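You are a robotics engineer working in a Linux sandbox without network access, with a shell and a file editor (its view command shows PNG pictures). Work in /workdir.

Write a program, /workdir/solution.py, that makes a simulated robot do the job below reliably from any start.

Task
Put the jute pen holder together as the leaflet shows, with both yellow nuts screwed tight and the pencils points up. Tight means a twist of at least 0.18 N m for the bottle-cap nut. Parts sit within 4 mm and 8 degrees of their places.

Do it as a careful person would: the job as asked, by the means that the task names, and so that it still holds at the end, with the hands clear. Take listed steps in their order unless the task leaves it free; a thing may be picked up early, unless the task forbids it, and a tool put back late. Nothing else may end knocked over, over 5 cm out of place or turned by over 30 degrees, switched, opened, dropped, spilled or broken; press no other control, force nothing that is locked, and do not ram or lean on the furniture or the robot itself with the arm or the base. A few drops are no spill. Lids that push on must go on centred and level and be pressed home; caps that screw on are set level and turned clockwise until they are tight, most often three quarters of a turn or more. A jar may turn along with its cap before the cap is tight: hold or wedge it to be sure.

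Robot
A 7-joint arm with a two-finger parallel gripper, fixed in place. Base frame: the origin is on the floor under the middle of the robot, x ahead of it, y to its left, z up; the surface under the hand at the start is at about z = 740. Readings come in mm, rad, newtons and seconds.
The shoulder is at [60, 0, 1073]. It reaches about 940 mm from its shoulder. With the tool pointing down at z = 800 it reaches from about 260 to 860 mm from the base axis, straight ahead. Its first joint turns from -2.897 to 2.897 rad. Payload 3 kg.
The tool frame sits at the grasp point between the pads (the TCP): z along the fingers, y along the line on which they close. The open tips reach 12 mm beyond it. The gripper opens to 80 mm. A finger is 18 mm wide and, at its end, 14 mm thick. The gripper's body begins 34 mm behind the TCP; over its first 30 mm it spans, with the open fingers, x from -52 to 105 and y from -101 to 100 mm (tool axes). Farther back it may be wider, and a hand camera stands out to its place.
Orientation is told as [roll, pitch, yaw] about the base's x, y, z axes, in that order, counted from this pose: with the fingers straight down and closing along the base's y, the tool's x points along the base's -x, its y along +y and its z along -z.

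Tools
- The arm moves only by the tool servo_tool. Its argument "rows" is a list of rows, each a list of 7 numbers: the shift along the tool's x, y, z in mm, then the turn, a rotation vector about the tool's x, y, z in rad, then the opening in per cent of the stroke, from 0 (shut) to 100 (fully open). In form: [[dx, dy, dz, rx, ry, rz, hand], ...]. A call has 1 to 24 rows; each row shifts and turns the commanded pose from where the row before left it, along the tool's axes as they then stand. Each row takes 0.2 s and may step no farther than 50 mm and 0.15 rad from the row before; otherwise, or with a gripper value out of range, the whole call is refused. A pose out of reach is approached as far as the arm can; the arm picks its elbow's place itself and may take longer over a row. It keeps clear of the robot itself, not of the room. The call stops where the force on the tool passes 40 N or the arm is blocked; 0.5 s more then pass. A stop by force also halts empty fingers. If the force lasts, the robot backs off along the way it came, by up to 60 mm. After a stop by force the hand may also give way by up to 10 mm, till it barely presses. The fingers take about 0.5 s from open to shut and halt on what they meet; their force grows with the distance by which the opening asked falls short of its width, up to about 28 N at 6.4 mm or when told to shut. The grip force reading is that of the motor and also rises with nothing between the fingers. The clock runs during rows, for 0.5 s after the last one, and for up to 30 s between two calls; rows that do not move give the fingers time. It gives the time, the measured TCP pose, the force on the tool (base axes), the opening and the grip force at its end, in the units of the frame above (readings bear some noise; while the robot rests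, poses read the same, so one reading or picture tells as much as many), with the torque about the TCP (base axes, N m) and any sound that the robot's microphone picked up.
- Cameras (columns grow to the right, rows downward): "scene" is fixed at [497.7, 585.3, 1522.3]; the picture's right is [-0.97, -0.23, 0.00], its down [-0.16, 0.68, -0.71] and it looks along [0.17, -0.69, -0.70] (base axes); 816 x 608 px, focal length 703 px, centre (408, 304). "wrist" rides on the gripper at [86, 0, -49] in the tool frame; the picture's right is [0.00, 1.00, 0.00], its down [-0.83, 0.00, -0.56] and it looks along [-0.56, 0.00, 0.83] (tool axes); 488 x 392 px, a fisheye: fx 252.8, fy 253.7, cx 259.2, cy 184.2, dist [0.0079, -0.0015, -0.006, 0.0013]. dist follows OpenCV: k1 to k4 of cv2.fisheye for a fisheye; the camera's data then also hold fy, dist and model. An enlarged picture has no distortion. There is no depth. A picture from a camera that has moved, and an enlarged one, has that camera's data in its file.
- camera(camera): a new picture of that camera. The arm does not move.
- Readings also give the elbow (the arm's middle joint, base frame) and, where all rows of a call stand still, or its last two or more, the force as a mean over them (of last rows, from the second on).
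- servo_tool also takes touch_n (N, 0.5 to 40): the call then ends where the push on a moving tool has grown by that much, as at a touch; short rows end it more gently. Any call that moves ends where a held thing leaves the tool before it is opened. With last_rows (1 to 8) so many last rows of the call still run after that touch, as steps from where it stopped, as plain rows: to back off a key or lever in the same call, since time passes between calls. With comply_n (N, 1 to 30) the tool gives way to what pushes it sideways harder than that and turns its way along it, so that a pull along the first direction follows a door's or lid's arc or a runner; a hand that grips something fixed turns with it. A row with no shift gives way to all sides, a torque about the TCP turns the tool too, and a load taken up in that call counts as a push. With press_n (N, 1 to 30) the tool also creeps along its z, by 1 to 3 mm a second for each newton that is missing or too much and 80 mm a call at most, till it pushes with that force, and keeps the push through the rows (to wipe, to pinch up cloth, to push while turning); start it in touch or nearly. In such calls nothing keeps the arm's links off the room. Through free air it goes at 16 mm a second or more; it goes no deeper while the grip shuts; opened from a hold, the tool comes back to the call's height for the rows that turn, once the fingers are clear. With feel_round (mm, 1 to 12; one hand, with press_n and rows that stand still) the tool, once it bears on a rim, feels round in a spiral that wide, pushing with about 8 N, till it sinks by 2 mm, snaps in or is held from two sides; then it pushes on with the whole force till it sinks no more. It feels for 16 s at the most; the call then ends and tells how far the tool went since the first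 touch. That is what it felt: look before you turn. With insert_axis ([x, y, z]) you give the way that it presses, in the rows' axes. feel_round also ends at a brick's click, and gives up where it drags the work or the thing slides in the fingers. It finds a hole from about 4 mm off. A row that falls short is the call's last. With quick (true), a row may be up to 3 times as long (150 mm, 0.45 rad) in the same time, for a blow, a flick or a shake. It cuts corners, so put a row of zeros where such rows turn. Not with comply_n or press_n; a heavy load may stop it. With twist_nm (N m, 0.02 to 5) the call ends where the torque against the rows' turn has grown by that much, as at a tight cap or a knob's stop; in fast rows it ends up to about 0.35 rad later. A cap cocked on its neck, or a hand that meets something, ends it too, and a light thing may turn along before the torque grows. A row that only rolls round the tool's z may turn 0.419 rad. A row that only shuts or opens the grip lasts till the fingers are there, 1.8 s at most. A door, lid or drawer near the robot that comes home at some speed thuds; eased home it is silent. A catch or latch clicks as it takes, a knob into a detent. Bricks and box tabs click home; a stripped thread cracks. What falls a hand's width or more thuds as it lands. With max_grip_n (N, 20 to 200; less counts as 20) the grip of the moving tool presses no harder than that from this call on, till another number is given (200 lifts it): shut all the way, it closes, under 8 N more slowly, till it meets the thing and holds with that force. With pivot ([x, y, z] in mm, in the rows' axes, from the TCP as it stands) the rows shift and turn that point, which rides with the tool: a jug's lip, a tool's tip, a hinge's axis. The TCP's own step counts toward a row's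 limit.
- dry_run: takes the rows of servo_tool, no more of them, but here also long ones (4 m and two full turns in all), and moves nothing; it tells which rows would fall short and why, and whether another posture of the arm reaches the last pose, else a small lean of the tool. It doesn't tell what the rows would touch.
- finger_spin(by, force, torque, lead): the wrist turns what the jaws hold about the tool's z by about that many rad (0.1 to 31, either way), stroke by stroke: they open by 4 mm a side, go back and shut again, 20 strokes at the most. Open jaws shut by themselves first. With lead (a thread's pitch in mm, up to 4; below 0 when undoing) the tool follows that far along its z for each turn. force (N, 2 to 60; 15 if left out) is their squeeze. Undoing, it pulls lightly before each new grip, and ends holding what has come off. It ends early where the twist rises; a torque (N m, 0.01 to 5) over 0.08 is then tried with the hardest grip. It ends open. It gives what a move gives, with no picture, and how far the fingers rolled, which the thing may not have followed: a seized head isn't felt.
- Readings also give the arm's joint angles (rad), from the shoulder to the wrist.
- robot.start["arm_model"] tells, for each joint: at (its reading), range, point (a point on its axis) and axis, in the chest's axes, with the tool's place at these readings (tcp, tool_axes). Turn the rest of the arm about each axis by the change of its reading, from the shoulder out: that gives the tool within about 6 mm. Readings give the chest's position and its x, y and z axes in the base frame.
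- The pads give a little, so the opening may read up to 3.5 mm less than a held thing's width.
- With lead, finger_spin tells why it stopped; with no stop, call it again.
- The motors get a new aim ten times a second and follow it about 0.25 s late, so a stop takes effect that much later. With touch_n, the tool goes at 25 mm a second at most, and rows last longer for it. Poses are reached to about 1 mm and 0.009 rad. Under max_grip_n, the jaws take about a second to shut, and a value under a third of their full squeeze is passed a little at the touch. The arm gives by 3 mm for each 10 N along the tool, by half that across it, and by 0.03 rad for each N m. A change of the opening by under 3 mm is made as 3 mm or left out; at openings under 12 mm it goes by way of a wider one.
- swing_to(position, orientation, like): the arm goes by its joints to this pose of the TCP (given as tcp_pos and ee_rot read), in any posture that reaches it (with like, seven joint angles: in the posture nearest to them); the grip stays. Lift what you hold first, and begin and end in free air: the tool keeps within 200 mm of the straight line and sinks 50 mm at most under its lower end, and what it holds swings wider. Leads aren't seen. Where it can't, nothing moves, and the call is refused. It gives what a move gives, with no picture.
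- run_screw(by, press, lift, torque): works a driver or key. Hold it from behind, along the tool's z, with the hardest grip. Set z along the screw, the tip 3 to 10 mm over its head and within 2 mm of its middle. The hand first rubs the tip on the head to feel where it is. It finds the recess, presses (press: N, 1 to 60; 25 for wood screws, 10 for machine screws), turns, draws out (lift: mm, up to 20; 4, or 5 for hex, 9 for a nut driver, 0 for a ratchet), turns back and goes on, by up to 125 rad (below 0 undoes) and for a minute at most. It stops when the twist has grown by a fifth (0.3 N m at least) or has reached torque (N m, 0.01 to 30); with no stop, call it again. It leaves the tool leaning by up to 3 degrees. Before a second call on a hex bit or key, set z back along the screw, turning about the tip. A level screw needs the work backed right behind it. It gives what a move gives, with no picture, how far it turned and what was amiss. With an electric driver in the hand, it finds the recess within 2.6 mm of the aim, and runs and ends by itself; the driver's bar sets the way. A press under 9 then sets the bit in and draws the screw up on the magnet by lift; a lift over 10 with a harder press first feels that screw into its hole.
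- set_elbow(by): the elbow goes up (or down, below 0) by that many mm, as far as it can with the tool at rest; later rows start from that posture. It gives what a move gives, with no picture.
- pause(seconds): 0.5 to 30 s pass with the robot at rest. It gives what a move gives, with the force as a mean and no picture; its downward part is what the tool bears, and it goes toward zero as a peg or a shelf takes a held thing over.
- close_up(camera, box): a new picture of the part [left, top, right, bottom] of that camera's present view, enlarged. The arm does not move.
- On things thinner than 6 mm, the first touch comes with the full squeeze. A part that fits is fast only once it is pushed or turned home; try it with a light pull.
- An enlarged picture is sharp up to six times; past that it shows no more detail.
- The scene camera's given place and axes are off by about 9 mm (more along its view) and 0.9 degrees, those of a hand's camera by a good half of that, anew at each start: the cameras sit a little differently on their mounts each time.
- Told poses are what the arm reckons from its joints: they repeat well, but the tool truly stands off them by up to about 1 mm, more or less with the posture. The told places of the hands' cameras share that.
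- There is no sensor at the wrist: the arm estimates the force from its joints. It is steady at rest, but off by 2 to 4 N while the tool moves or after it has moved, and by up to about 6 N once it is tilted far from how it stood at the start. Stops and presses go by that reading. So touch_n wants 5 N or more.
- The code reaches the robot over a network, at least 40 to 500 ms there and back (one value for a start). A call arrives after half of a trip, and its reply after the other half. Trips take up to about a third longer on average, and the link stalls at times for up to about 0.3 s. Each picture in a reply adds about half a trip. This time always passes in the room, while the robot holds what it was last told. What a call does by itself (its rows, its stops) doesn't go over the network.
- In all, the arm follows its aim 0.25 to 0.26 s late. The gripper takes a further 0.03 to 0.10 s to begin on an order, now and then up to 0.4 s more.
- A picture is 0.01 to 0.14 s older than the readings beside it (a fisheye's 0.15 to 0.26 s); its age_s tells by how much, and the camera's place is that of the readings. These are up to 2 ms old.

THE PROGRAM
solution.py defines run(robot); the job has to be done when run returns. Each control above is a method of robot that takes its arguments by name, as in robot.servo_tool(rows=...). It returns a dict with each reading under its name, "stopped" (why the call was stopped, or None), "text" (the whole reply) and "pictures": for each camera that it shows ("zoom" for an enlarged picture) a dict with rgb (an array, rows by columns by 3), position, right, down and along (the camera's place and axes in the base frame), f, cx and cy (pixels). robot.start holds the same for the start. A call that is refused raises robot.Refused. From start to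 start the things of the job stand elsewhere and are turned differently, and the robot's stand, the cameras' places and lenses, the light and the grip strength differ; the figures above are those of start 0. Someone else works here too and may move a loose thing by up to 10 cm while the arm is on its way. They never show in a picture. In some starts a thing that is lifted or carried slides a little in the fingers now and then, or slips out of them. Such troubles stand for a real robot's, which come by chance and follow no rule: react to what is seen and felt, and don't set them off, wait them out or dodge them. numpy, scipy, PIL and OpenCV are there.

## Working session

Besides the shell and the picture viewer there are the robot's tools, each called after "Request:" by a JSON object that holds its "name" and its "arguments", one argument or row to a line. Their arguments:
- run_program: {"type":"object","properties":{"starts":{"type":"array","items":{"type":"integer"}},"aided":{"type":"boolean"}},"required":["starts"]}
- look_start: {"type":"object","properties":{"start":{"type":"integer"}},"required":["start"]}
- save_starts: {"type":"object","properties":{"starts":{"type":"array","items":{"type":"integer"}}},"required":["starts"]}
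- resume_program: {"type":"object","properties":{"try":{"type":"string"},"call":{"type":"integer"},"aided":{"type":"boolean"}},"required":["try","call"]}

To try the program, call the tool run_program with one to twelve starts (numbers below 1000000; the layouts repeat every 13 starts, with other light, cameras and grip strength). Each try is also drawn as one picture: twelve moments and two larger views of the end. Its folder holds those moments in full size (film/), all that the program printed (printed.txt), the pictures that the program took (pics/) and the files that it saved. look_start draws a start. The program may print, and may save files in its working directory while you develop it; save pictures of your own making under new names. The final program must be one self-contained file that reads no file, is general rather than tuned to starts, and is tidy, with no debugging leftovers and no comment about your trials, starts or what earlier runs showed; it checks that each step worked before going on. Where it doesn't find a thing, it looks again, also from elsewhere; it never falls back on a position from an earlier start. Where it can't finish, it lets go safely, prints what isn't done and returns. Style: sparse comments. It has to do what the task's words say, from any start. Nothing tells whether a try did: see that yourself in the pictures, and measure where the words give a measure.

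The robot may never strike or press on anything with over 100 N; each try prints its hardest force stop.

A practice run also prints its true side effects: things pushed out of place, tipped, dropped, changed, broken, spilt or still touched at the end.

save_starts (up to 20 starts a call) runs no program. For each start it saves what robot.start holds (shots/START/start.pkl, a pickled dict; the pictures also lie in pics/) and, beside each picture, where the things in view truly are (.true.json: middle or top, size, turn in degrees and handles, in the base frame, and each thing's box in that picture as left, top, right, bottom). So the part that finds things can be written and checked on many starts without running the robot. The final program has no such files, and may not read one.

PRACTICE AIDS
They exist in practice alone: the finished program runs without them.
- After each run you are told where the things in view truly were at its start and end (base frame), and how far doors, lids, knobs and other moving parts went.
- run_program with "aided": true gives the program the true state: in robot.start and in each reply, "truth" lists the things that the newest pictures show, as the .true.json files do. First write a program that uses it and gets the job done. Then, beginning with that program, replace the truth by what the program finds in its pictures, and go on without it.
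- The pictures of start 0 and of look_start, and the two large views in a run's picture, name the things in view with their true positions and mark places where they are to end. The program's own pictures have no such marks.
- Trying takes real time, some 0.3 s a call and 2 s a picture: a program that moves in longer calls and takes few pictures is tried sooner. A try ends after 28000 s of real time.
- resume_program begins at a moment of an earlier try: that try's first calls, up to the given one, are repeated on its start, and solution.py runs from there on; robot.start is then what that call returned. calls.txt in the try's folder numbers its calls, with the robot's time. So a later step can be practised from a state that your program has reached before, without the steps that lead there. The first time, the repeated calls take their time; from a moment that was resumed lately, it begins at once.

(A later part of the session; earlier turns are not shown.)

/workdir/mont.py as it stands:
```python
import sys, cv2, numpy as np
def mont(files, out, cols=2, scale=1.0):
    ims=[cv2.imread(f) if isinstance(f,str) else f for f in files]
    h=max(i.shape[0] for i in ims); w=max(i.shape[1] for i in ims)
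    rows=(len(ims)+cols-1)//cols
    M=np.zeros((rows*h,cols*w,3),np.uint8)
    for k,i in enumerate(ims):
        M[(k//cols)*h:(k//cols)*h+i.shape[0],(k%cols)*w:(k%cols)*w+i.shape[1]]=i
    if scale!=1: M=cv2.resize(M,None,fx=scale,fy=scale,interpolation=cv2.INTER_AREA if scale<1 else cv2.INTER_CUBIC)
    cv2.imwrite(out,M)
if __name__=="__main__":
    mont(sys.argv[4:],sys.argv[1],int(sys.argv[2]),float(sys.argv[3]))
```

View /workdir/v/a.png

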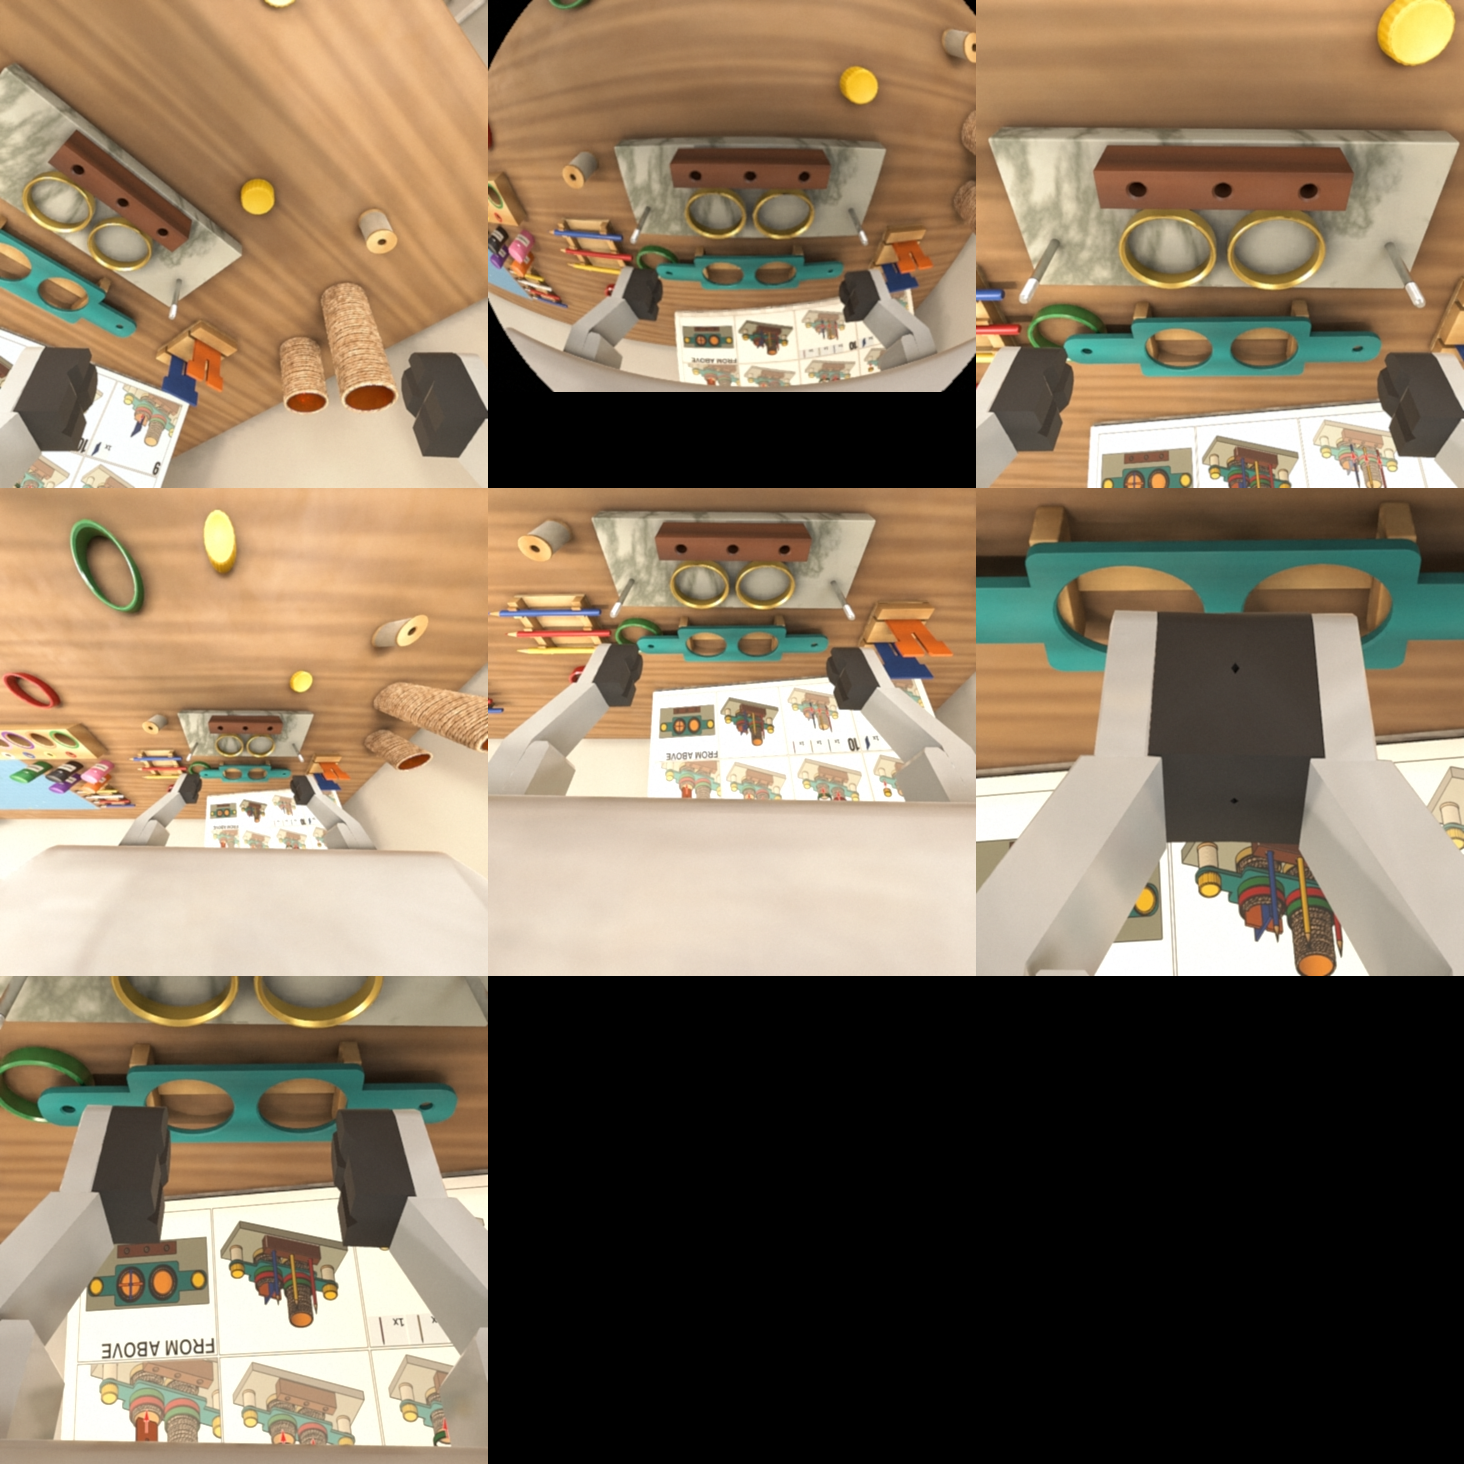

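```bash
cd /workdir; cat > exp0.py <<'EOF'
import numpy as np, time, pickle
from scipy.spatial.transform import Rotation as Rot
R0=np.diag([-1.,1,-1])
def pose(r): return np.array(r['tcp_pos'],float), Rot.from_euler('xyz',r['ee_rot']).as_matrix()@R0
def ori(yaw,tilt=0): return Rot.from_euler('z',yaw,degrees=True).as_matrix()@Rot.from_euler('y',-tilt,degrees=True).as_matrix()@R0
class X:
    def __init__(s,robot): s.robot=robot; s.r=robot.start; s.log=[]; s.hand=100
    def call(s,name,tag='',**k):
        r=getattr(s.robot,name)(**k)
        if 'tcp_pos' in r:
            s.r=r; print(tag,name,r['clock'],r['tcp_pos'],r['ee_rot'],'F',r['force'],'T',r['torque'],r['grip_width'],r['stopped'])
        s.log.append((tag,name,k,dict(r),dict(s.r)))
        return r
    def go(s,p,R,hand=None,**k):
        if hand is not None: s.hand=hand
        p0,Ra=pose(s.r); p=np.array(p,float)
        rv=Rot.from_matrix(Ra.T@R).as_rotvec()
        n=int(max(np.ceil(np.linalg.norm(p-p0)/40),np.ceil(np.linalg.norm(rv)/0.14),1))
        rows=[];Rc=Ra
        for i in range(n):
            rows.append([*(Rc.T@(p-p0)/n),*(rv/n),s.hand]); Rc=Rc@Rot.from_rotvec(rv/n).as_matrix()
        rows=[[float(x) for x in r] for r in rows]
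        for i in range(0,len(rows),24): r=s.call('servo_tool',tag='go%s'%np.round(p),rows=rows[i:i+24],**k)
        return r
    def row(s,*v,n=1,**k):
        v=list(v)+[0]*(6-len(v)); return s.call('servo_tool',tag=str(v),rows=[v+[s.hand]]*n,**k)
    def save(s): pickle.dump(s.log,open('log.pkl','wb'))
EOF
cat exp0.py > solution.py; cat >> solution.py <<'EOF'
def run(robot):
    x=X(robot)
    sc=robot.start['pictures']['scene']
    C=np.array(sc['position']); A=np.array([sc['right'],sc['down'],sc['along']])
    def shot(w=110):
        p,R=pose(x.r); c=A@(p-R[:,2]*70-C); u=sc['cx']+sc['f']*c[0]/c[2]; v=sc['cy']+sc['f']*c[1]/c[2]
        x.call('pause',seconds=0.5)
        x.call('close_up',tag='hand',camera='scene',box=[float(u-w),float(v-w*.745),float(u+w),float(v+w*.745)])
    P=np.array([620,20,1100.])
    d=P-C; d/=np.linalg.norm(d)
    z=np.array([0,0,-1.]); z-=d*(z@d); z/=np.linalg.norm(z)
    y=-d; R=np.column_stack([np.cross(y,z),y,z])
    print(Rot.from_matrix(R@R0).as_euler('xyz'))
    x.go(P,R); shot(170)
    x.go(P,R@Rot.from_rotvec([0,0,1.5708]).as_matrix()); shot(170)
    x.go(P,R,hand=0); shot(60+60)
    x.go(P,R@Rot.from_rotvec([0,0,-1.5708]).as_matrix()); shot(170)
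    x.go(P,R)
    x.go([500,-60,900],ori(0)); x.row(0,0,0)
    for i in range(8): x.row(0.3,0,0)
    for i in range(8): x.row(0,0.3,0)
    for i in range(6): x.row(0,0,0,0,0.002,0)
    for i in range(4): x.row(0,20,0); x.row(0,-20,0)
    x.go([500,-60,770],ori(0))
    x.row(0,0,1,n=24,touch_n=6)
    x.row(0,0,0); x.row(0,0,1); x.row(0,0,0); x.row(0,0,1); x.row(0,0,1); x.row(0,0,0,n=3); x.row(0,0,-1); x.row(0,0,-1);x.row(0,0,-1); x.row(0,0,-1);x.row(0,0,-1);x.row(0,0,-10)
    x.save()
EOF
```

```text
(no output)
```

Request:
{"name": "run_program", "arguments": {
  "starts": [0]
}}

```text
start 0: the program ran to its end; ended at 81 s after 59 calls; force stops 0; side effects: none; picture: runs/004_start0/film.png
truly, at the start (base frame, mm): marble pen holder base middle [678.0, -79.0, 773.0], turned -136.0 degrees; tall twine-wound can middle [806.0, 162.0, 798.0], turned -94.0 degrees; short twine-wound can middle [900.0, 121.0, 775.0], turned -110.0 degrees; white cotton reel middle [697.0, 173.0, 757.0], turned -174.0 degrees; white cotton reel middle [531.0, -177.0, 757.0], turned 7.0 degrees; plywood yoke middle [764.0, -166.0, 758.0], turned -134.0 degrees; red bangle middle [350.0, -275.0, 746.0], turned -34.0 degrees; green bangle middle [675.0, -253.0, 746.0], turned 59.0 degrees; green bangle middle [418.0, -29.0, 746.0], turned 107.0 degrees; red bangle middle [680.0, -404.0, 746.0], turned -27.0 degrees; orange divider middle [879.0, 8.0, 772.0], turned -134.0 degrees; blue divider middle [911.0, -23.0, 772.0], turned -134.0 degrees; red colouring pencil middle [594.0, -307.0, 758.0], turned 136.0 degrees; yellow colouring pencil middle [617.0, -333.0, 758.0], turned -44.0 degrees; blue colouring pencil middle [567.0, -281.0, 758.0], turned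 -44.0 degrees; bottle-cap nut middle [494.0, 71.0, 747.0], turned -160.0 degrees
truly, at the end (base frame, mm): marble pen holder base middle [678.0, -79.0, 773.0], turned -136.0 degrees; tall twine-wound can middle [806.0, 162.0, 798.0], turned -94.0 degrees; short twine-wound can middle [900.0, 121.0, 775.0], turned -110.0 degrees; white cotton reel middle [697.0, 173.0, 757.0], turned -174.0 degrees; white cotton reel middle [531.0, -177.0, 757.0], turned 7.0 degrees; plywood yoke middle [764.0, -166.0, 758.0], turned -134.0 degrees; green bangle middle [675.0, -253.0, 746.0], turned 59.0 degrees; green bangle middle [418.0, -29.0, 746.0], turned 107.0 degrees; red bangle middle [680.0, -404.0, 746.0], turned -27.0 degrees; orange divider middle [879.0, 8.0, 772.0], turned -134.0 degrees; blue divider middle [911.0, -23.0, 772.0], turned -134.0 degrees; red colouring pencil middle [594.0, -307.0, 758.0], turned 136.0 degrees; yellow colouring pencil middle [617.0, -333.0, 758.0], turned -44.0 degrees; blue colouring pencil middle [567.0, -281.0, 758.0], turned -44.0 degrees; bottle-cap nut middle [494.0, 71.0, 747.0], turned -160.0 degrees; bottle-cap nut middle [667.0, 61.0, 747.0], turned 16.0 degrees
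0, 1.1] T [-0.59, 0.07, 0.2] 0.0 None
[0, 20, 0, 0, 0, 0] servo_tool 57.0 [497.8, -38.0, 899.5] [-0.002, 0.012, 0.0] F [1.0, 0.7, 1.5] T [-0.16, -0.11, 0.09] 0.0 None
[0, -20, 0, 0, 0, 0] servo_tool 58.1 [498.2, -58.3, 899.6] [0.0, 0.012, 0.002] F [-0.4, 2.9, -0.1] T [-0.42, -0.07, 0.14] 0.0 None
[0, 20, 0, 0, 0, 0] servo_tool 59.2 [497.6, -37.6, 899.8] [0.0, 0.012, 0.003] F [1.3, -0.4, -0.2] T [-0.06, 0.16, 0.15] 0.0 None
[0, -20, 0, 0, 0, 0] servo_tool 60.4 [497.8, -58.4, 899.8] [0.002, 0.012, 0.003] F [0.5, 3.1, 0.8] T [-0.3, 0.13, 0.1] 0.0 None
go[500. -60. 770.] servo_tool 62.1 [499.2, -59.3, 770.0] [0.003, 0.002, 0.004] F [0.1, 1.3, 1.4] T [-0.22, -0.03, 0.24] 0.0 None
[0, 0, 1, 0, 0, 0] servo_tool 67.2 [500.4, -59.2, 752.3] [0.002, 0.002, 0.004] F [1.2, 1.4, 2.1] T [-0.26, -0.03, 0.17] 0.0 stopped in row 21: the force on the tool changed by as much as was asked; the commanded pose now lies on the row's line, as far along as the tool got
[0, 0, 0, 0, 0, 0] servo_tool 68.3 [500.4, -59.2, 752.3] [0.003, 0.002, 0.004] F [1.0, 1.5, 1.8] T [-0.26, -0.01, 0.16] 0.0 None
[0, 0, 1, 0, 0, 0] servo_tool 69.3 [500.4, -59.2, 752.3] [0.002, 0.002, 0.004] F [0.2, 1.8, 4.5] T [-0.3, -0.03, 0.14] 0.0 None
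[0, 0, 0, 0, 0, 0] servo_tool 70.6 [500.4, -59.2, 752.3] [0.002, 0.0, 0.004] F [0.0, 1.7, 4.7] T [-0.29, -0.05, 0.15] 0.0 None
[0, 0, 1, 0, 0, 0] servo_tool 71.7 [500.4, -59.1, 752.3] [0.002, 0.0, 0.004] F [-0.9, 1.9, 7.3] T [-0.29, -0.03, 0.12] 0.0 None
[0, 0, 1, 0, 0, 0] servo_tool 72.8 [500.4, -59.1, 752.3] [0.002, 0.0, 0.004] F [-1.7, 2.1, 10.2] T [-0.29, -0.02, 0.14] 0.0 None
[0, 0, 0, 0, 0, 0] servo_tool 74.3 [500.4, -59.1, 752.3] [0.002, 0.0, 0.004] F [-1.7, 2.0, 10.2] T [-0.3, -0.01, 0.15] 0.0 None
[0, 0, -1, 0, 0, 0] servo_tool 75.4 [500.4, -59.1, 752.3] [0.002, 0.0, 0.004] F [-0.9, 1.8, 7.5] T [-0.29, -0.03, 0.14] 0.0 None
[0, 0, -1, 0, 0, 0] servo_tool 76.5 [500.4, -59.2, 752.3] [0.002, 0.0, 0.004] F [0.2, 1.5, 4.8] T [-0.28, -0.01, 0.16] 0.0 None
[0, 0, -1, 0, 0, 0] servo_tool 77.6 [500.3, -59.1, 752.3] [0.002, 0.002, 0.004] F [1.0, 1.2, 1.9] T [-0.23, -0.01, 0.15] 0.0 None
[0, 0, -1, 0, 0, 0] servo_tool 78.7 [500.6, -58.8, 753.4] [0.003, 0.002, 0.004] F [0.6, 1.8, 1.4] T [-0.3, -0.12, 0.19] 0.0 None
[0, 0, -1, 0, 0, 0] servo_tool 79.9 [500.4, -59.1, 754.5] [0.003, 0.002, 0.004] F [0.6, 1.3, 1.2] T [-0.2, 0.01, 0.12] 0.0 None
[0, 0, -10, 0, 0, 0] servo_tool 81.0 [499.9, -59.2, 764.0] [0.002, 0.002, 0.004] F [0.2, 1.6, 0.2] T [-0.3, -0.1, 0.08] 0.0 None
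```

```bash
cd /workdir; P=runs/004_start0; sed -n 1,40p $P/printed.txt | cut -c1-150; cat > /tmp/h.py <<'EOF'
import pickle,sys,numpy as np,cv2
sys.path.insert(0,'/workdir')
from exp0 import *
from mont import mont
L=pickle.load(open('/workdir/runs/004_start0/log.pkl','rb'))
ims=[]
for tag,name,k,r,st in L:
    if tag!='hand': continue
    z=r['pictures']['zoom']; im=z['rgb'][...,::-1].copy(); p,R=pose(st)
    C=np.array(z['position']); A=np.array([z['right'],z['down'],z['along']])
    def pr(X):
        c=A@(p+R@np.array(X,float)-C); return (int(z['cx']+z['f']*c[0]/c[2]),int(z['cy']+z['f']*c[1]/c[2]))
    side=abs(R[:,1]@A[2])>0.7
    for a in range(-150,151,25):
        e=(lambda a,b:[a,0,b]) if side else (lambda a,b:[0,a,b])
        cv2.line(im,pr(e(a,25)),pr(e(a,-275)),(255,0,0) if a else (0,0,255),1)
    for b in range(-275,26,25):
        cv2.line(im,pr(e(-150,b)),pr(e(150,b)),(255,0,0) if b%100 else (0,0,255),1)
    ims.append(im)
mont(ims,'/workdir/v/a.png',2)
EOF
python3 /tmp/h.py
```

```text
[0.63067237 0.         0.21306167]
go[ 620.   20. 1100.] servo_tool 2.4 [620.3, 20.2, 1100.7] [0.63, -0.002, 0.213] F [0.0, -0.8, 1.3] T [-0.21, 0.0, 0.2] 80.2 None
 pause 3.7 [620.3, 20.1, 1100.1] [0.63, -0.002, 0.211] F [0.6, -0.1, 1.0] T [-0.34, 0.05, 0.11] 80.2 None
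go[ 620.   20. 1100.] servo_tool 7.6 [620.2, 19.6, 1100.2] [-0.003, 0.632, -1.365] F [0.0, 1.9, 1.1] T [-0.43, 0.17, -0.04] 80.2 None
 pause 9.0 [620.1, 19.4, 1100.2] [0.0, 0.632, -1.36] F [0.2, 2.0, 1.2] T [-0.42, 0.23, 0.04] 80.2 None
go[ 620.   20. 1100.] servo_tool 13.0 [620.1, 19.9, 1100.2] [0.626, 0.0, 0.216] F [0.0, 0.9, 0.0] T [-0.07, 0.16, 0.23] 0.0 None
 pause 14.4 [620.2, 19.9, 1100.4] [0.627, 0.002, 0.213] F [0.0, 0.6, 0.2] T [-0.06, 0.15, 0.26] 0.0 None
go[ 620.   20. 1100.] servo_tool 18.4 [620.5, 19.7, 1099.8] [-0.005, -0.635, 1.796] F [0.6, 0.4, 1.0] T [-0.31, 0.18, 0.26] 0.0 None
 pause 19.8 [620.4, 19.6, 1099.8] [-0.002, -0.635, 1.791] F [0.5, 0.1, 1.2] T [-0.32, 0.16, 0.25] 0.0 None
go[ 620.   20. 1100.] servo_tool 23.6 [619.9, 20.2, 1100.4] [0.627, 0.002, 0.208] F [-1.0, 2.0, 2.1] T [-0.6, -0.04, 0.04] 0.0 None
go[500. -60. 900.] servo_tool 25.9 [500.8, -60.3, 900.0] [-0.001, 0.002, 0.0] F [0.3, 1.5, 1.4] T [-0.15, 0.15, 0.08] 0.0 None
[0, 0, 0, 0, 0, 0] servo_tool 27.1 [500.5, -60.2, 899.6] [0.001, 0.003, 0.0] F [0.7, 1.3, 1.8] T [-0.05, 0.22, 0.14] 0.0 None
[0.3, 0, 0, 0, 0, 0] servo_tool 28.2 [500.5, -60.2, 899.6] [0.001, 0.003, 0.0] F [0.7, 1.3, 1.9] T [-0.03, 0.22, 0.14] 0.0 None
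[0.3, 0, 0, 0, 0, 0] servo_tool 29.3 [500.5, -60.2, 899.6] [0.001, 0.003, 0.0] F [0.7, 1.3, 1.8] T [-0.05, 0.22, 0.15] 0.0 None
[0.3, 0, 0, 0, 0, 0] servo_tool 30.4 [499.5, -60.5, 899.6] [0.001, 0.003, 0.002] F [1.0, 0.8, 1.0] T [0.05, 0.18, 0.17] 0.0 None
[0.3, 0, 0, 0, 0, 0] servo_tool 31.4 [499.5, -60.4, 899.7] [0.001, 0.003, 0.0] F [1.0, 0.9, 0.9] T [0.04, 0.16, 0.16] 0.0 None
[0.3, 0, 0, 0, 0, 0] servo_tool 32.5 [499.5, -60.4, 899.7] [0.001, 0.003, 0.0] F [1.1, 0.9, 0.9] T [0.04, 0.18, 0.16] 0.0 None
[0.3, 0, 0, 0, 0, 0] servo_tool 33.6 [498.5, -60.7, 899.5] [0.001, 0.003, 0.0] F [1.6, 1.6, 1.2] T [-0.09, 0.19, 0.13] 0.0 None
[0.3, 0, 0, 0, 0, 0] servo_tool 34.8 [498.5, -60.6, 899.5] [0.001, 0.003, 0.0] F [1.7, 1.9, 1.0] T [-0.11, 0.22, 0.12] 0.0 None
[0.3, 0, 0, 0, 0, 0] servo_tool 35.9 [498.5, -60.6, 899.5] [0.001, 0.003, 0.0] F [1.7, 1.9, 1.1] T [-0.12, 0.2, 0.13] 0.0 None
[0, 0.3, 0, 0, 0, 0] servo_tool 37.0 [498.5, -60.6, 899.5] [0.001, 0.003, 0.0] F [1.6, 1.8, 1.2] T [-0.12, 0.21, 0.13] 0.0 None
[0, 0.3, 0, 0, 0, 0] servo_tool 38.2 [498.3, -59.6, 899.6] [0.001, 0.003, 0.002] F [0.9, 1.7, 1.8] T [-0.06, 0.06, 0.18] 0.0 None
[0, 0.3, 0, 0, 0, 0] servo_tool 39.3 [498.3, -59.7, 899.7] [0.001, 0.003, 0.0] F [1.0, 1.8, 1.9] T [-0.06, 0.07, 0.19] 0.0 None
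[0, 0.3, 0, 0, 0, 0] servo_tool 40.4 [498.3, -59.7, 899.7] [0.001, 0.003, 0.002] F [1.0, 1.7, 1.9] T [-0.06, 0.09, 0.2] 0.0 None
[0, 0.3, 0, 0, 0, 0] servo_tool 41.5 [498.0, -58.3, 899.7] [0.001, 0.003, 0.002] F [0.7, 1.5, 2.0] T [0.0, 0.09, 0.19] 0.0 None
[0, 0.3, 0, 0, 0, 0] servo_tool 42.6 [498.1, -58.4, 899.7] [0.001, 0.003, 0.002] F [0.6, 1.4, 2.1] T [0.03, 0.07, 0.21] 0.0 None
[0, 0.3, 0, 0, 0, 0] servo_tool 43.7 [498.1, -58.4, 899.7] [0.001, 0.003, 0.0] F [0.7, 1.6, 2.1] T [0.01, 0.09, 0.17] 0.0 None
[0, 0.3, 0, 0, 0, 0] servo_tool 44.8 [498.0, -57.6, 899.5] [0.001, 0.003, 0.0] F [0.2, 1.8, 1.4] T [-0.07, 0.03, 0.17] 0.0 None
[0, 0, 0, 0, 0.002, 0] servo_tool 45.9 [498.0, -57.6, 899.6] [0.001, 0.003, 0.0] F [0.3, 1.9, 1.4] T [-0.07, 0.05, 0.18] 0.0 None
[0, 0, 0, 0, 0.002, 0] servo_tool 47.0 [498.0, -57.6, 899.6] [0.001, 0.003, 0.0] F [0.3, 1.9, 1.5] T [-0.09, 0.05, 0.19] 0.0 None
[0, 0, 0, 0, 0.002, 0] servo_tool 48.1 [498.0, -57.6, 899.6] [0.001, 0.003, 0.0] F [0.3, 1.9, 1.4] T [-0.1, 0.05, 0.17] 0.0 None
[0, 0, 0, 0, 0.002, 0] servo_tool 49.3 [498.0, -57.6, 899.6] [0.001, 0.003, 0.0] F [0.3, 1.9, 1.4] T [-0.09, 0.06, 0.19] 0.0 None
[0, 0, 0, 0, 0.002, 0] servo_tool 50.4 [498.1, -57.6, 899.5] [0.0, 0.012, 0.0] F [0.2, 1.5, 0.7] T [-0.09, 0.06, 0.13] 0.0 None
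[0, 0, 0, 0, 0.002, 0] servo_tool 51.5 [498.1, -57.6, 899.6] [0.0, 0.012, 0.0] F [0.2, 1.5, 0.7] T [-0.07, 0.07, 0.13] 0.0 None
[0, 20, 0, 0, 0, 0] servo_tool 52.6 [498.1, -38.0, 899.3] [-0.002, 0.012, 0.0] F [0.3, 0.1, 0.9] T [-0.25, -0.02, -0.08] 0.0 None
[0, -20, 0, 0, 0, 0] servo_tool 53.7 [498.3, -58.2, 899.4] [0.0, 0.012, 0.002] F [-0.7, 3.2, 1.2] T [-0.46, -0.11, 0.29] 0.0 None
[0, 20, 0, 0, 0, 0] servo_tool 54.8 [498.3, -37.5, 899.4] [-0.002, 0.012, 0.0] F [0.2, 0.3, 0.6] T [-0.13, 0.09, 0.18] 0.0 None
[0, -20, 0, 0, 0, 0] servo_tool 55.9 [498.2, -58.3, 899.5] [0.0, 0.012, 0.002] F [1.2, 3.0, 1.1] T [-0.59, 0.07, 0.2] 0.0 None
[0, 20, 0, 0, 0, 0] servo_tool 57.0 [497.8, -38.0, 899.5] [-0.002, 0.012, 0.0] F [1.0, 0.7, 1.5] T [-0.16, -0.11, 0.09] 0.0 None
[0, -20, 0, 0, 0, 0] servo_tool 58.1 [498.2, -58.3, 899.6] [0.0, 0.012, 0.002] F [-0.4, 2.9, -0.1] T [-0.42, -0.07, 0.14] 0.0 None
```

View /workdir/v/a.png

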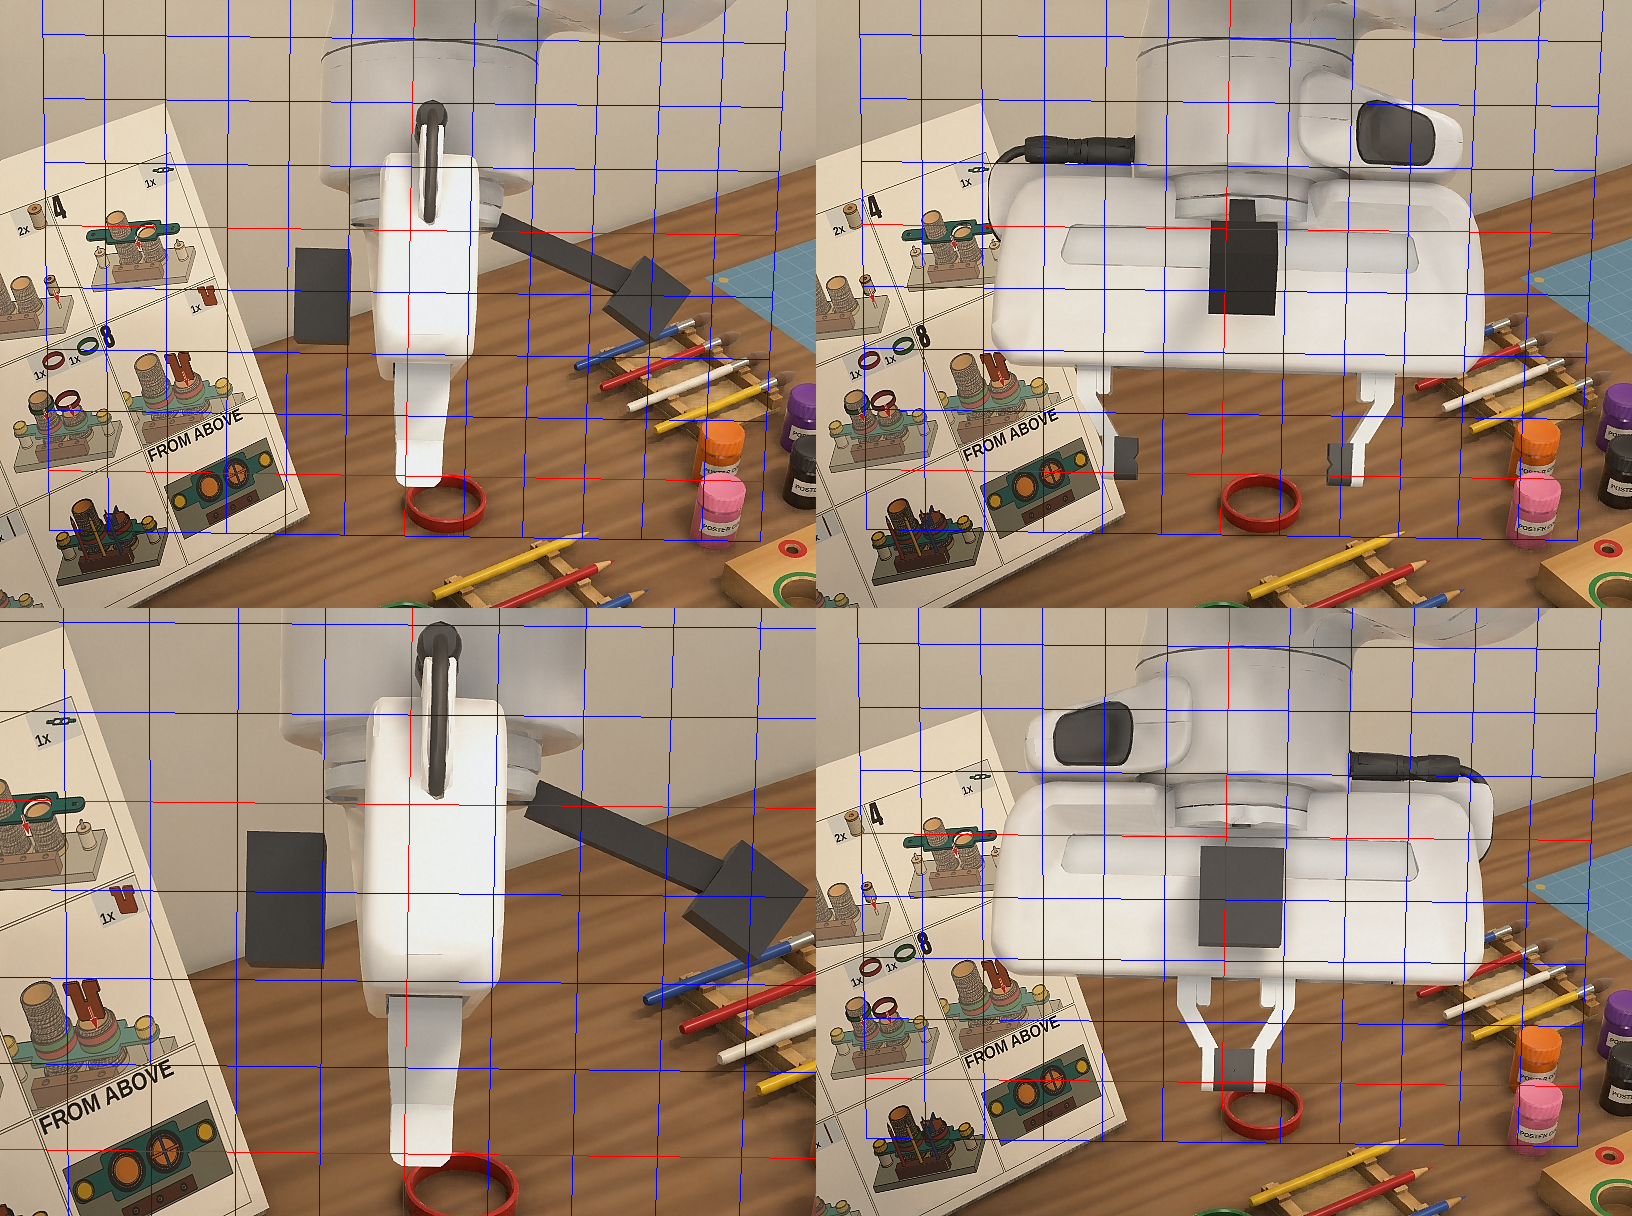

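```bash
mkdir -p /workdir/src; cd /workdir; cat > src/a_core.py <<'EOF'
"""Assembles the jute pen holder: cans, reels, yoke, nuts, bangles, dividers, pencils."""
import itertools

import cv2
import numpy as np
from scipy import ndimage
from scipy.spatial.transform import Rotation

EX, EY, EZ = np.eye(3)
DOWN = np.diag([-1.0, 1.0, -1.0])
DEG = np.pi / 180


class Failure(Exception):
    """A step could not be done."""


# ---------------------------------------------------------------- geometry

def unit(v):
    v = np.asarray(v, float)
    return v / np.maximum(np.linalg.norm(v, axis=-1, keepdims=True), 1e-12)


def wrap(angle):
    return (angle + np.pi) % (2 * np.pi) - np.pi


def rot(vector):
    x, y, z = vector
    angle = (x * x + y * y + z * z) ** 0.5
    if angle < 1e-12:
        return np.eye(3)
    k = np.array([[0, -z, y], [z, 0, -x], [-y, x, 0]]) / angle
    return np.eye(3) + np.sin(angle) * k + (1 - np.cos(angle)) * (k @ k)


def rotvec(matrix):
    return Rotation.from_matrix(matrix).as_rotvec()


class Pose:
    def __init__(self, p=(0, 0, 0), R=None):
        self.p = np.array(p, float)
        self.R = np.eye(3) if R is None else np.array(R, float)

    def __mul__(self, other):
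        return Pose(self.p + self.R @ other.p, self.R @ other.R)

    def __call__(self, points):
        return np.asarray(points, float) @ self.R.T + self.p

    def inv(self):
        return Pose(-self.R.T @ self.p, self.R.T)

    def moved(self, shift):
        return Pose(self.p + shift, self.R)

    def up(self, height):
        return self.moved(EZ * height)

    def turned(self, angle, about):
        turn = rot(EZ * angle)
        return Pose(about + turn @ (self.p - about), turn @ self.R)

    def nudged(self, d):
        return self * Pose(d[:3], rot(d[3:6]))

    @property
    def yaw(self):
        return np.arctan2(self.R[1, 0], self.R[0, 0])

    @property
    def lean(self):
        return np.arccos(np.clip(abs(self.R[2, 2]), 0, 1))


def flat(x, y, z, yaw=0.0):
    return Pose((x, y, z), rot(EZ * yaw))


def tool_axes(yaw, tilt=0.0, roll=0.0):
    """Fingers down; a positive tilt lowers the camera's side."""
    return rot(EZ * yaw) @ rot(-EY * tilt) @ rot(EX * roll) @ DOWN


def reading_pose(reading):
    return Pose(reading["tcp_pos"], Rotation.from_euler("xyz", reading["ee_rot"]).as_matrix() @ DOWN)


# ---------------------------------------------------------------- kinematics

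class Kinematics:
    def __init__(self, start):
        model = start["arm_model"]
        chest = Pose(start["chest position"], np.array(start["chest axes"]).T)
        self.at = np.array(model["at"])
        self.range = np.array(model["range"])
        self.points = chest(model["point"])
        self.axes = unit(np.array(model["axis"]) @ chest.R.T)
        self.tool = reading_pose(start)
        self.shoulder = self.points[0]

    def forward(self, q):
        """The tool's pose and each joint's point and axis."""
        R, t = np.eye(3), np.zeros(3)
        points, axes = np.empty((7, 3)), np.empty((7, 3))
        for i in range(7):
            points[i], axes[i] = R @ self.points[i] + t, R @ self.axes[i]
            turn = rot(self.axes[i] * (q[i] - self.at[i]))
            t = t + R @ (self.points[i] - turn @ self.points[i])
            R = R @ turn
        return Pose(t, R) * self.tool, points, axes

    def solve(self, goal, q, margin=0.04, steps=40):
        """Joint angles near q that reach the goal, or None."""
        q = np.array(q, float)
        low, high = self.range[:, 0] + margin, self.range[:, 1] - margin
        for _ in range(steps):
            pose, points, axes = self.forward(q)
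            error = np.r_[(goal.p - pose.p) / 300, rotvec(goal.R @ pose.R.T)]
            if np.abs(error).max() < 1e-3:
                return q
            jacobian = np.vstack([np.cross(axes, pose.p - points).T / 300, axes.T])
            free = np.ones(7, bool)
            for _ in range(3):
                part = jacobian * free
                step = part.T @ np.linalg.solve(part @ part.T + 1e-3 * np.eye(6), error)
                stuck = ((q <= low) & (step < 0)) | ((q >= high) & (step > 0))
                if not stuck.any():
                    break
                free &= ~stuck
            q = np.clip(q + step * min(1, 0.4 / max(np.abs(step).max(), 1e-9)), low, high)
        return None
EOF
cat > src/b_view.py <<'EOF'


# ---------------------------------------------------------------- pictures

class View:
    """A picture, the camera's told pose and, for the wrist camera, the tool's pose."""

    def __init__(self, picture, mount=None, width=None):
        self.rgb = np.asarray(picture["rgb"])[..., :3].astype(np.float32)
        u, _, vt = np.linalg.svd(np.array([picture["right"], picture["down"], picture["along"]]).T)
        self.told = Pose(picture["position"], u @ vt)
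        self.camera = self.told
        self.tool = self.told * mount.inv() if mount else None
        self.width = width
        self.f = np.array([picture["f"], picture.get("fy", picture["f"])])
        self.centre = np.array([picture["cx"], picture["cy"]])
        self.dist = picture.get("dist") if picture.get("model") == "fisheye" else None

    def pixels(self, local):
        """Pixel coordinates of points given in the camera's axes."""
        if self.dist is None:
            xy = local[..., :2] / np.maximum(local[..., 2:], 1e-3)
        else:
            r = np.maximum(np.linalg.norm(local[..., :2], axis=-1, keepdims=True), 1e-9)
            t = np.arctan2(r, local[..., 2:])
            xy = local[..., :2] / r * t * np.polyval([*self.dist[::-1], 1], t * t)
        return xy * self.f + self.centre - 0.5

    def project(self, points, camera=None):
        camera = camera or self.camera
        return self.pixels((np.asarray(points, float) - camera.p) @ camera.R)

    def inside(self, uv, border=1):
        h, w = self.rgb.shape[:2]
        u, v = uv[..., 0], uv[..., 1]
        return (u >= border) & (v >= border) & (u <= w - 1 - border) & (v <= h - 1 - border)

    def sample(self, uv, image=None):
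        image = self.rgb if image is None else image
        grid = np.clip(uv, -1e4, 1e4).astype(np.float32).reshape(-1, uv.shape[-2], 2)
        out = cv2.remap(image, grid, None, cv2.INTER_LINEAR, borderMode=cv2.BORDER_REPLICATE)
        return out.reshape(uv.shape[:-1] + image.shape[2:])
EOF
cat > exp1.py <<'EOF'
import pickle, time
class X:
    def __init__(s,robot):
        s.robot=robot; s.r=robot.start; s.cmd=reading_pose(s.r); s.hand=100; s.log=[]
        s.eye=View(s.r['pictures']['wrist']); s.mount=s.cmd.inv()*s.eye.told
    def go(s,G,hand=None,**k):
        if hand is not None: s.hand=hand
        rv=rotvec(s.cmd.R.T@G.R); n=int(max(np.ceil(np.linalg.norm(G.p-s.cmd.p)/40),np.ceil(np.linalg.norm(rv)/0.14),1))
        rows=[];Rc=s.cmd.R
        for i in range(n):
            rows.append([*(Rc.T@(G.p-s.cmd.p)/n),*(rv/n),s.hand]); Rc=Rc@rot(rv/n)
        rows+=[[0]*6+[s.hand]]*3
        rows=[[float(x) for x in r] for r in rows]
        for i in range(0,len(rows),24): s.r=s.robot.servo_tool(rows=rows[i:i+24],**k)
        s.cmd=G; m=reading_pose(s.r)
        print('go',np.round(G.p),'err',np.round(m.p-G.p,1),np.round(rotvec(m.R@G.R.T),3),s.r['stopped'],s.r['joint angles'])
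    def zoom(s,tag,pts):
        cam=reading_pose(s.r)*s.mount
        uv=s.eye.project(pts,cam); lo=np.clip(uv.min(0),0,[488,392]); hi=np.clip(uv.max(0),0,[488,392])
        r=s.robot.close_up(camera='wrist',box=[float(v) for v in (*lo,*hi)])
        s.log.append((tag,r['pictures']['zoom'],{k:v for k,v in s.r.items() if k!='pictures'},r.get('truth')))
    def ball(s,tag,c,r):
        cam=reading_pose(s.r)*s.mount
        s.zoom(tag,np.array(c)+r*np.vstack([cam.R.T[:2],-cam.R.T[:2]]))
    def aim(s,c,yaw,tilt,dist,off=0):
        R=tool_axes(yaw*DEG,tilt*DEG); cam=Pose((0,0,0),R)*s.mount
        d=cam.R@rot(EX*off*DEG)@EZ
        s.go(Pose(np.array(c)-d*dist-cam.p,R))
def run(robot):
    x=X(robot); t=time.time()
    B=flat(678,-79,754,-136*DEG)
    for yaw,tilt,dist,off in ((-46,0,230,10),(-46,-20,200,0),(-46,15,230,0),(-100,0,220,10),(-136,0,220,10),(0,0,220,10),(44,0,220,10),(90,-10,220,10),(44,10,240,0)):
        x.aim(B((0,0,10)),yaw,tilt,dist,off)
        x.ball('base',B((0,0,10)),140)
        x.ball('base',B((-75,0,15)),70); x.ball('base',B((75,0,15)),70)
    x.aim(B((0,0,10)),-46,0,300,0)
    for w in (100,50,0):
        x.go(x.cmd,hand=w); T=reading_pose(x.r)
        if w==0: x.ball('finger',T((0,0,0)),24)
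        else:
            for sg in (-1,1): x.ball('finger',T((0,sg*(w*.4+8),0)),22)
    x.go(x.cmd,hand=100)
    for tag,c,r,yaws in (('yoke',(764-50*.69,-166-50*.72,760),85,(-44,-100)),('yoke',(764+50*.69,-166+50*.72,760),85,(-44,10)),('pencils',(594,-307,758),90,(-44,-90,-134,20)),('bangle',(418,-29,746),40,(0,90,-90)),('nut',(494,71,747),24,(0,90,-90)),('reel',(531,-177,757),28,(0,90,-90))):
        for yaw in yaws:
            x.go(x.cmd.up(max(0,900-x.cmd.p[2])))
            x.aim(c,yaw,0,210 if r>50 else 170,5); x.ball(tag,c,r)
    x.go(x.cmd.up(120))
    for tag,c,r,vs in (('dividers',(895,-8,772),60,((-44,15),(0,20),(20,25))),('short',(900,121,785),50,((0,25),(-20,25))),('tall',(806,162,810),70,((0,15),(30,15),(-40,10)))):
        for yaw,tilt in vs:
            x.aim(c,yaw,tilt,260,8); x.ball(tag,c,r)
    pickle.dump(x.log,open('log.pkl','wb'))
    print(time.time()-t)
EOF
cat src/a_core.py src/b_view.py exp1.py > solution.py
```

```text
(no output)
```

Request:
{"name": "run_program", "arguments": {
  "starts": [0]
}}

```text
start 0: the program ran to its end; ended at 196 s after 117 calls; force stops 0; side effects: none; picture: runs/005_start0/film.png
truly, at the start (base frame, mm): marble pen holder base middle [678.0, -79.0, 773.0], turned -136.0 degrees; tall twine-wound can middle [806.0, 162.0, 798.0], turned -94.0 degrees; short twine-wound can middle [900.0, 121.0, 775.0], turned -110.0 degrees; white cotton reel middle [697.0, 173.0, 757.0], turned -174.0 degrees; white cotton reel middle [531.0, -177.0, 757.0], turned 7.0 degrees; plywood yoke middle [764.0, -166.0, 758.0], turned -134.0 degrees; red bangle middle [350.0, -275.0, 746.0], turned -34.0 degrees; green bangle middle [675.0, -253.0, 746.0], turned 59.0 degrees; green bangle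 middle [418.0, -29.0, 746.0], turned 107.0 degrees; red bangle middle [680.0, -404.0, 746.0], turned -27.0 degrees; orange divider middle [879.0, 8.0, 772.0], turned -134.0 degrees; blue divider middle [911.0, -23.0, 772.0], turned -134.0 degrees; red colouring pencil middle [594.0, -307.0, 758.0], turned 136.0 degrees; yellow colouring pencil middle [617.0, -333.0, 758.0], turned -44.0 degrees; blue colouring pencil middle [567.0, -281.0, 758.0], turned -44.0 degrees; bottle-cap nut middle [494.0, 71.0, 747.0], turned -160.0 degrees
truly, at the end (base frame, mm): marble pen holder base middle [678.0, -79.0, 773.0], turned -136.0 degrees; tall twine-wound can middle [806.0, 162.0, 798.0], turned -94.0 degrees; short twine-wound can middle [900.0, 121.0, 775.0], turned -110.0 degrees; white cotton reel middle [697.0, 173.0, 757.0], turned -174.0 degrees; white cotton reel middle [531.0, -177.0, 757.0], turned 7.0 degrees; plywood yoke middle [764.0, -166.0, 758.0], turned -134.0 degrees; red bangle middle [350.0, -275.0, 746.0], turned -34.0 degrees; green bangle middle [675.0, -253.0, 746.0], turned 59.0 degrees; green bangle middle [418.0, -29.0, 746.0], turned 107.0 degrees; red bangle middle [680.0, -404.0, 746.0], turned -27.0 degrees; orange divider middle [879.0, 8.0, 772.0], turned -134.0 degrees; blue divider middle [911.0, -23.0, 772.0], turned -134.0 degrees; red colouring pencil middle [594.0, -307.0, 758.0], turned 136.0 degrees; yellow colouring pencil middle [617.0, -333.0, 758.0], turned -44.0 degrees; blue colouring pencil middle [567.0, -281.0, 758.0], turned -44.0 degrees; bottle-cap nut middle [494.0, 71.0, 747.0], turned -160.0 degrees
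02] None [0.166, -0.232, -0.286, 2.848, -0.133, 0.52, 1.574]
go [497.  71. 847.] err [ 0.1  0.1 -0.7] [-0.002  0.    -0.002] None [0.349, 0.15, -0.178, 2.588, 0.063, 0.405, 0.117]
go [497.  71. 900.] err [-0.5 -0.3 -1.2] [-0.002  0.    -0.002] None [0.353, 0.0, -0.192, 2.587, -0.003, 0.553, 0.164]
go [494.  74. 847.] err [ 0.2 -0.5 -0.9] [-0.002  0.002 -0.002] None [0.251, 0.145, -0.079, 2.595, 0.023, 0.403, -1.417]
go [494.  74. 900.] err [-0.1 -0.5 -0.6] [-0.002  0.002 -0.002] None [0.25, -0.007, -0.08, 2.594, -0.005, 0.557, -1.396]
go [494.  68. 847.] err [ 0.5 -0.7 -0.5] [-0.002  0.001 -0.005] None [0.45, 0.145, -0.279, 2.601, 0.098, 0.405, 1.658]
go [494.  68. 900.] err [-0.  -0.6 -0.1] [-0.002  0.001 -0.005] None [0.457, -0.012, -0.304, 2.599, -0.01, 0.555, 1.737]
go [ 534. -177.  857.] err [-1.  -0.8 -0.5] [ 0.003 -0.003 -0.003] None [-0.014, 0.267, -0.33, 2.379, 0.183, 0.515, -0.489]
go [ 534. -177.  900.] err [-1.  -0.3 -0.3] [ 0.003 -0.003 -0.003] None [0.007, 0.161, -0.361, 2.377, 0.106, 0.616, -0.433]
go [ 531. -174.  857.] err [-0.6 -0.4 -0.2] [-0.002 -0.002 -0.002] None [-0.211, 0.244, -0.136, 2.396, 0.068, 0.501, -1.972]
go [ 531. -174.  900.] err [-1.3 -0.7 -0.2] [-0.002 -0.002 -0.002] None [-0.208, 0.141, -0.145, 2.395, 0.035, 0.606, -1.95]
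go [ 531. -180.  857.] err [-0.8 -0.5 -1.1] [-0.002 -0.002 -0.005] None [0.202, 0.293, -0.541, 2.382, 0.3, 0.524, 0.995]
go [ 531. -180.  977.] err [-1.1 -0.7 -1. ] [-0.002 -0.002 -0.005] None [0.274, -0.007, -0.642, 2.342, -0.007, 0.803, 1.213]
go [841.  44. 943.] err [ 0.1 -2.2 -0.9] [-0.    -0.003 -0.007] None [0.316, 0.815, -0.326, 1.278, 0.044, 0.906, 0.859]
go [805.  -8. 936.] err [-0.8 -1.4 -0.3] [-0.004  0.002 -0.004] None [0.063, 0.6, -0.086, 1.681, 0.087, 0.515, -0.063]
go [797. -44. 927.] err [-0.2 -1.9 -0.4] [-0.002 -0.005 -0.009] None [-0.225, 0.595, 0.173, 1.749, 0.213, 0.41, -0.62]
go [796. 121. 940.] err [ 0.5 -1.6  0. ] [-0.002  0.    -0.006] None [0.321, 0.588, -0.171, 1.737, 0.023, 0.394, 0.183]
go [802. 156. 940.] err [ 0.6 -1.8 -0.1] [-0.001 -0.002 -0.005] None [0.56, 0.674, -0.389, 1.621, -0.04, 0.529, 0.677]
go [731. 162. 981.] err [ 1.  -1.7 -0.5] [-0.002 -0.002 -0.008] None [0.438, 0.412, -0.213, 1.834, 0.024, 0.649, 0.243]
go [741. 124. 981.] err [ 0.4 -1.4 -0.7] [-0.002 -0.001 -0.006] None [0.201, 0.414, -0.038, 1.815, 0.166, 0.672, -0.468]
go [760. 200. 987.] err [ 0.7 -1.7 -0.1] [-0.    -0.002 -0.011] None [0.592, 0.614, -0.365, 1.477, 0.072, 0.988, 0.97]
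196.55851221084595
```

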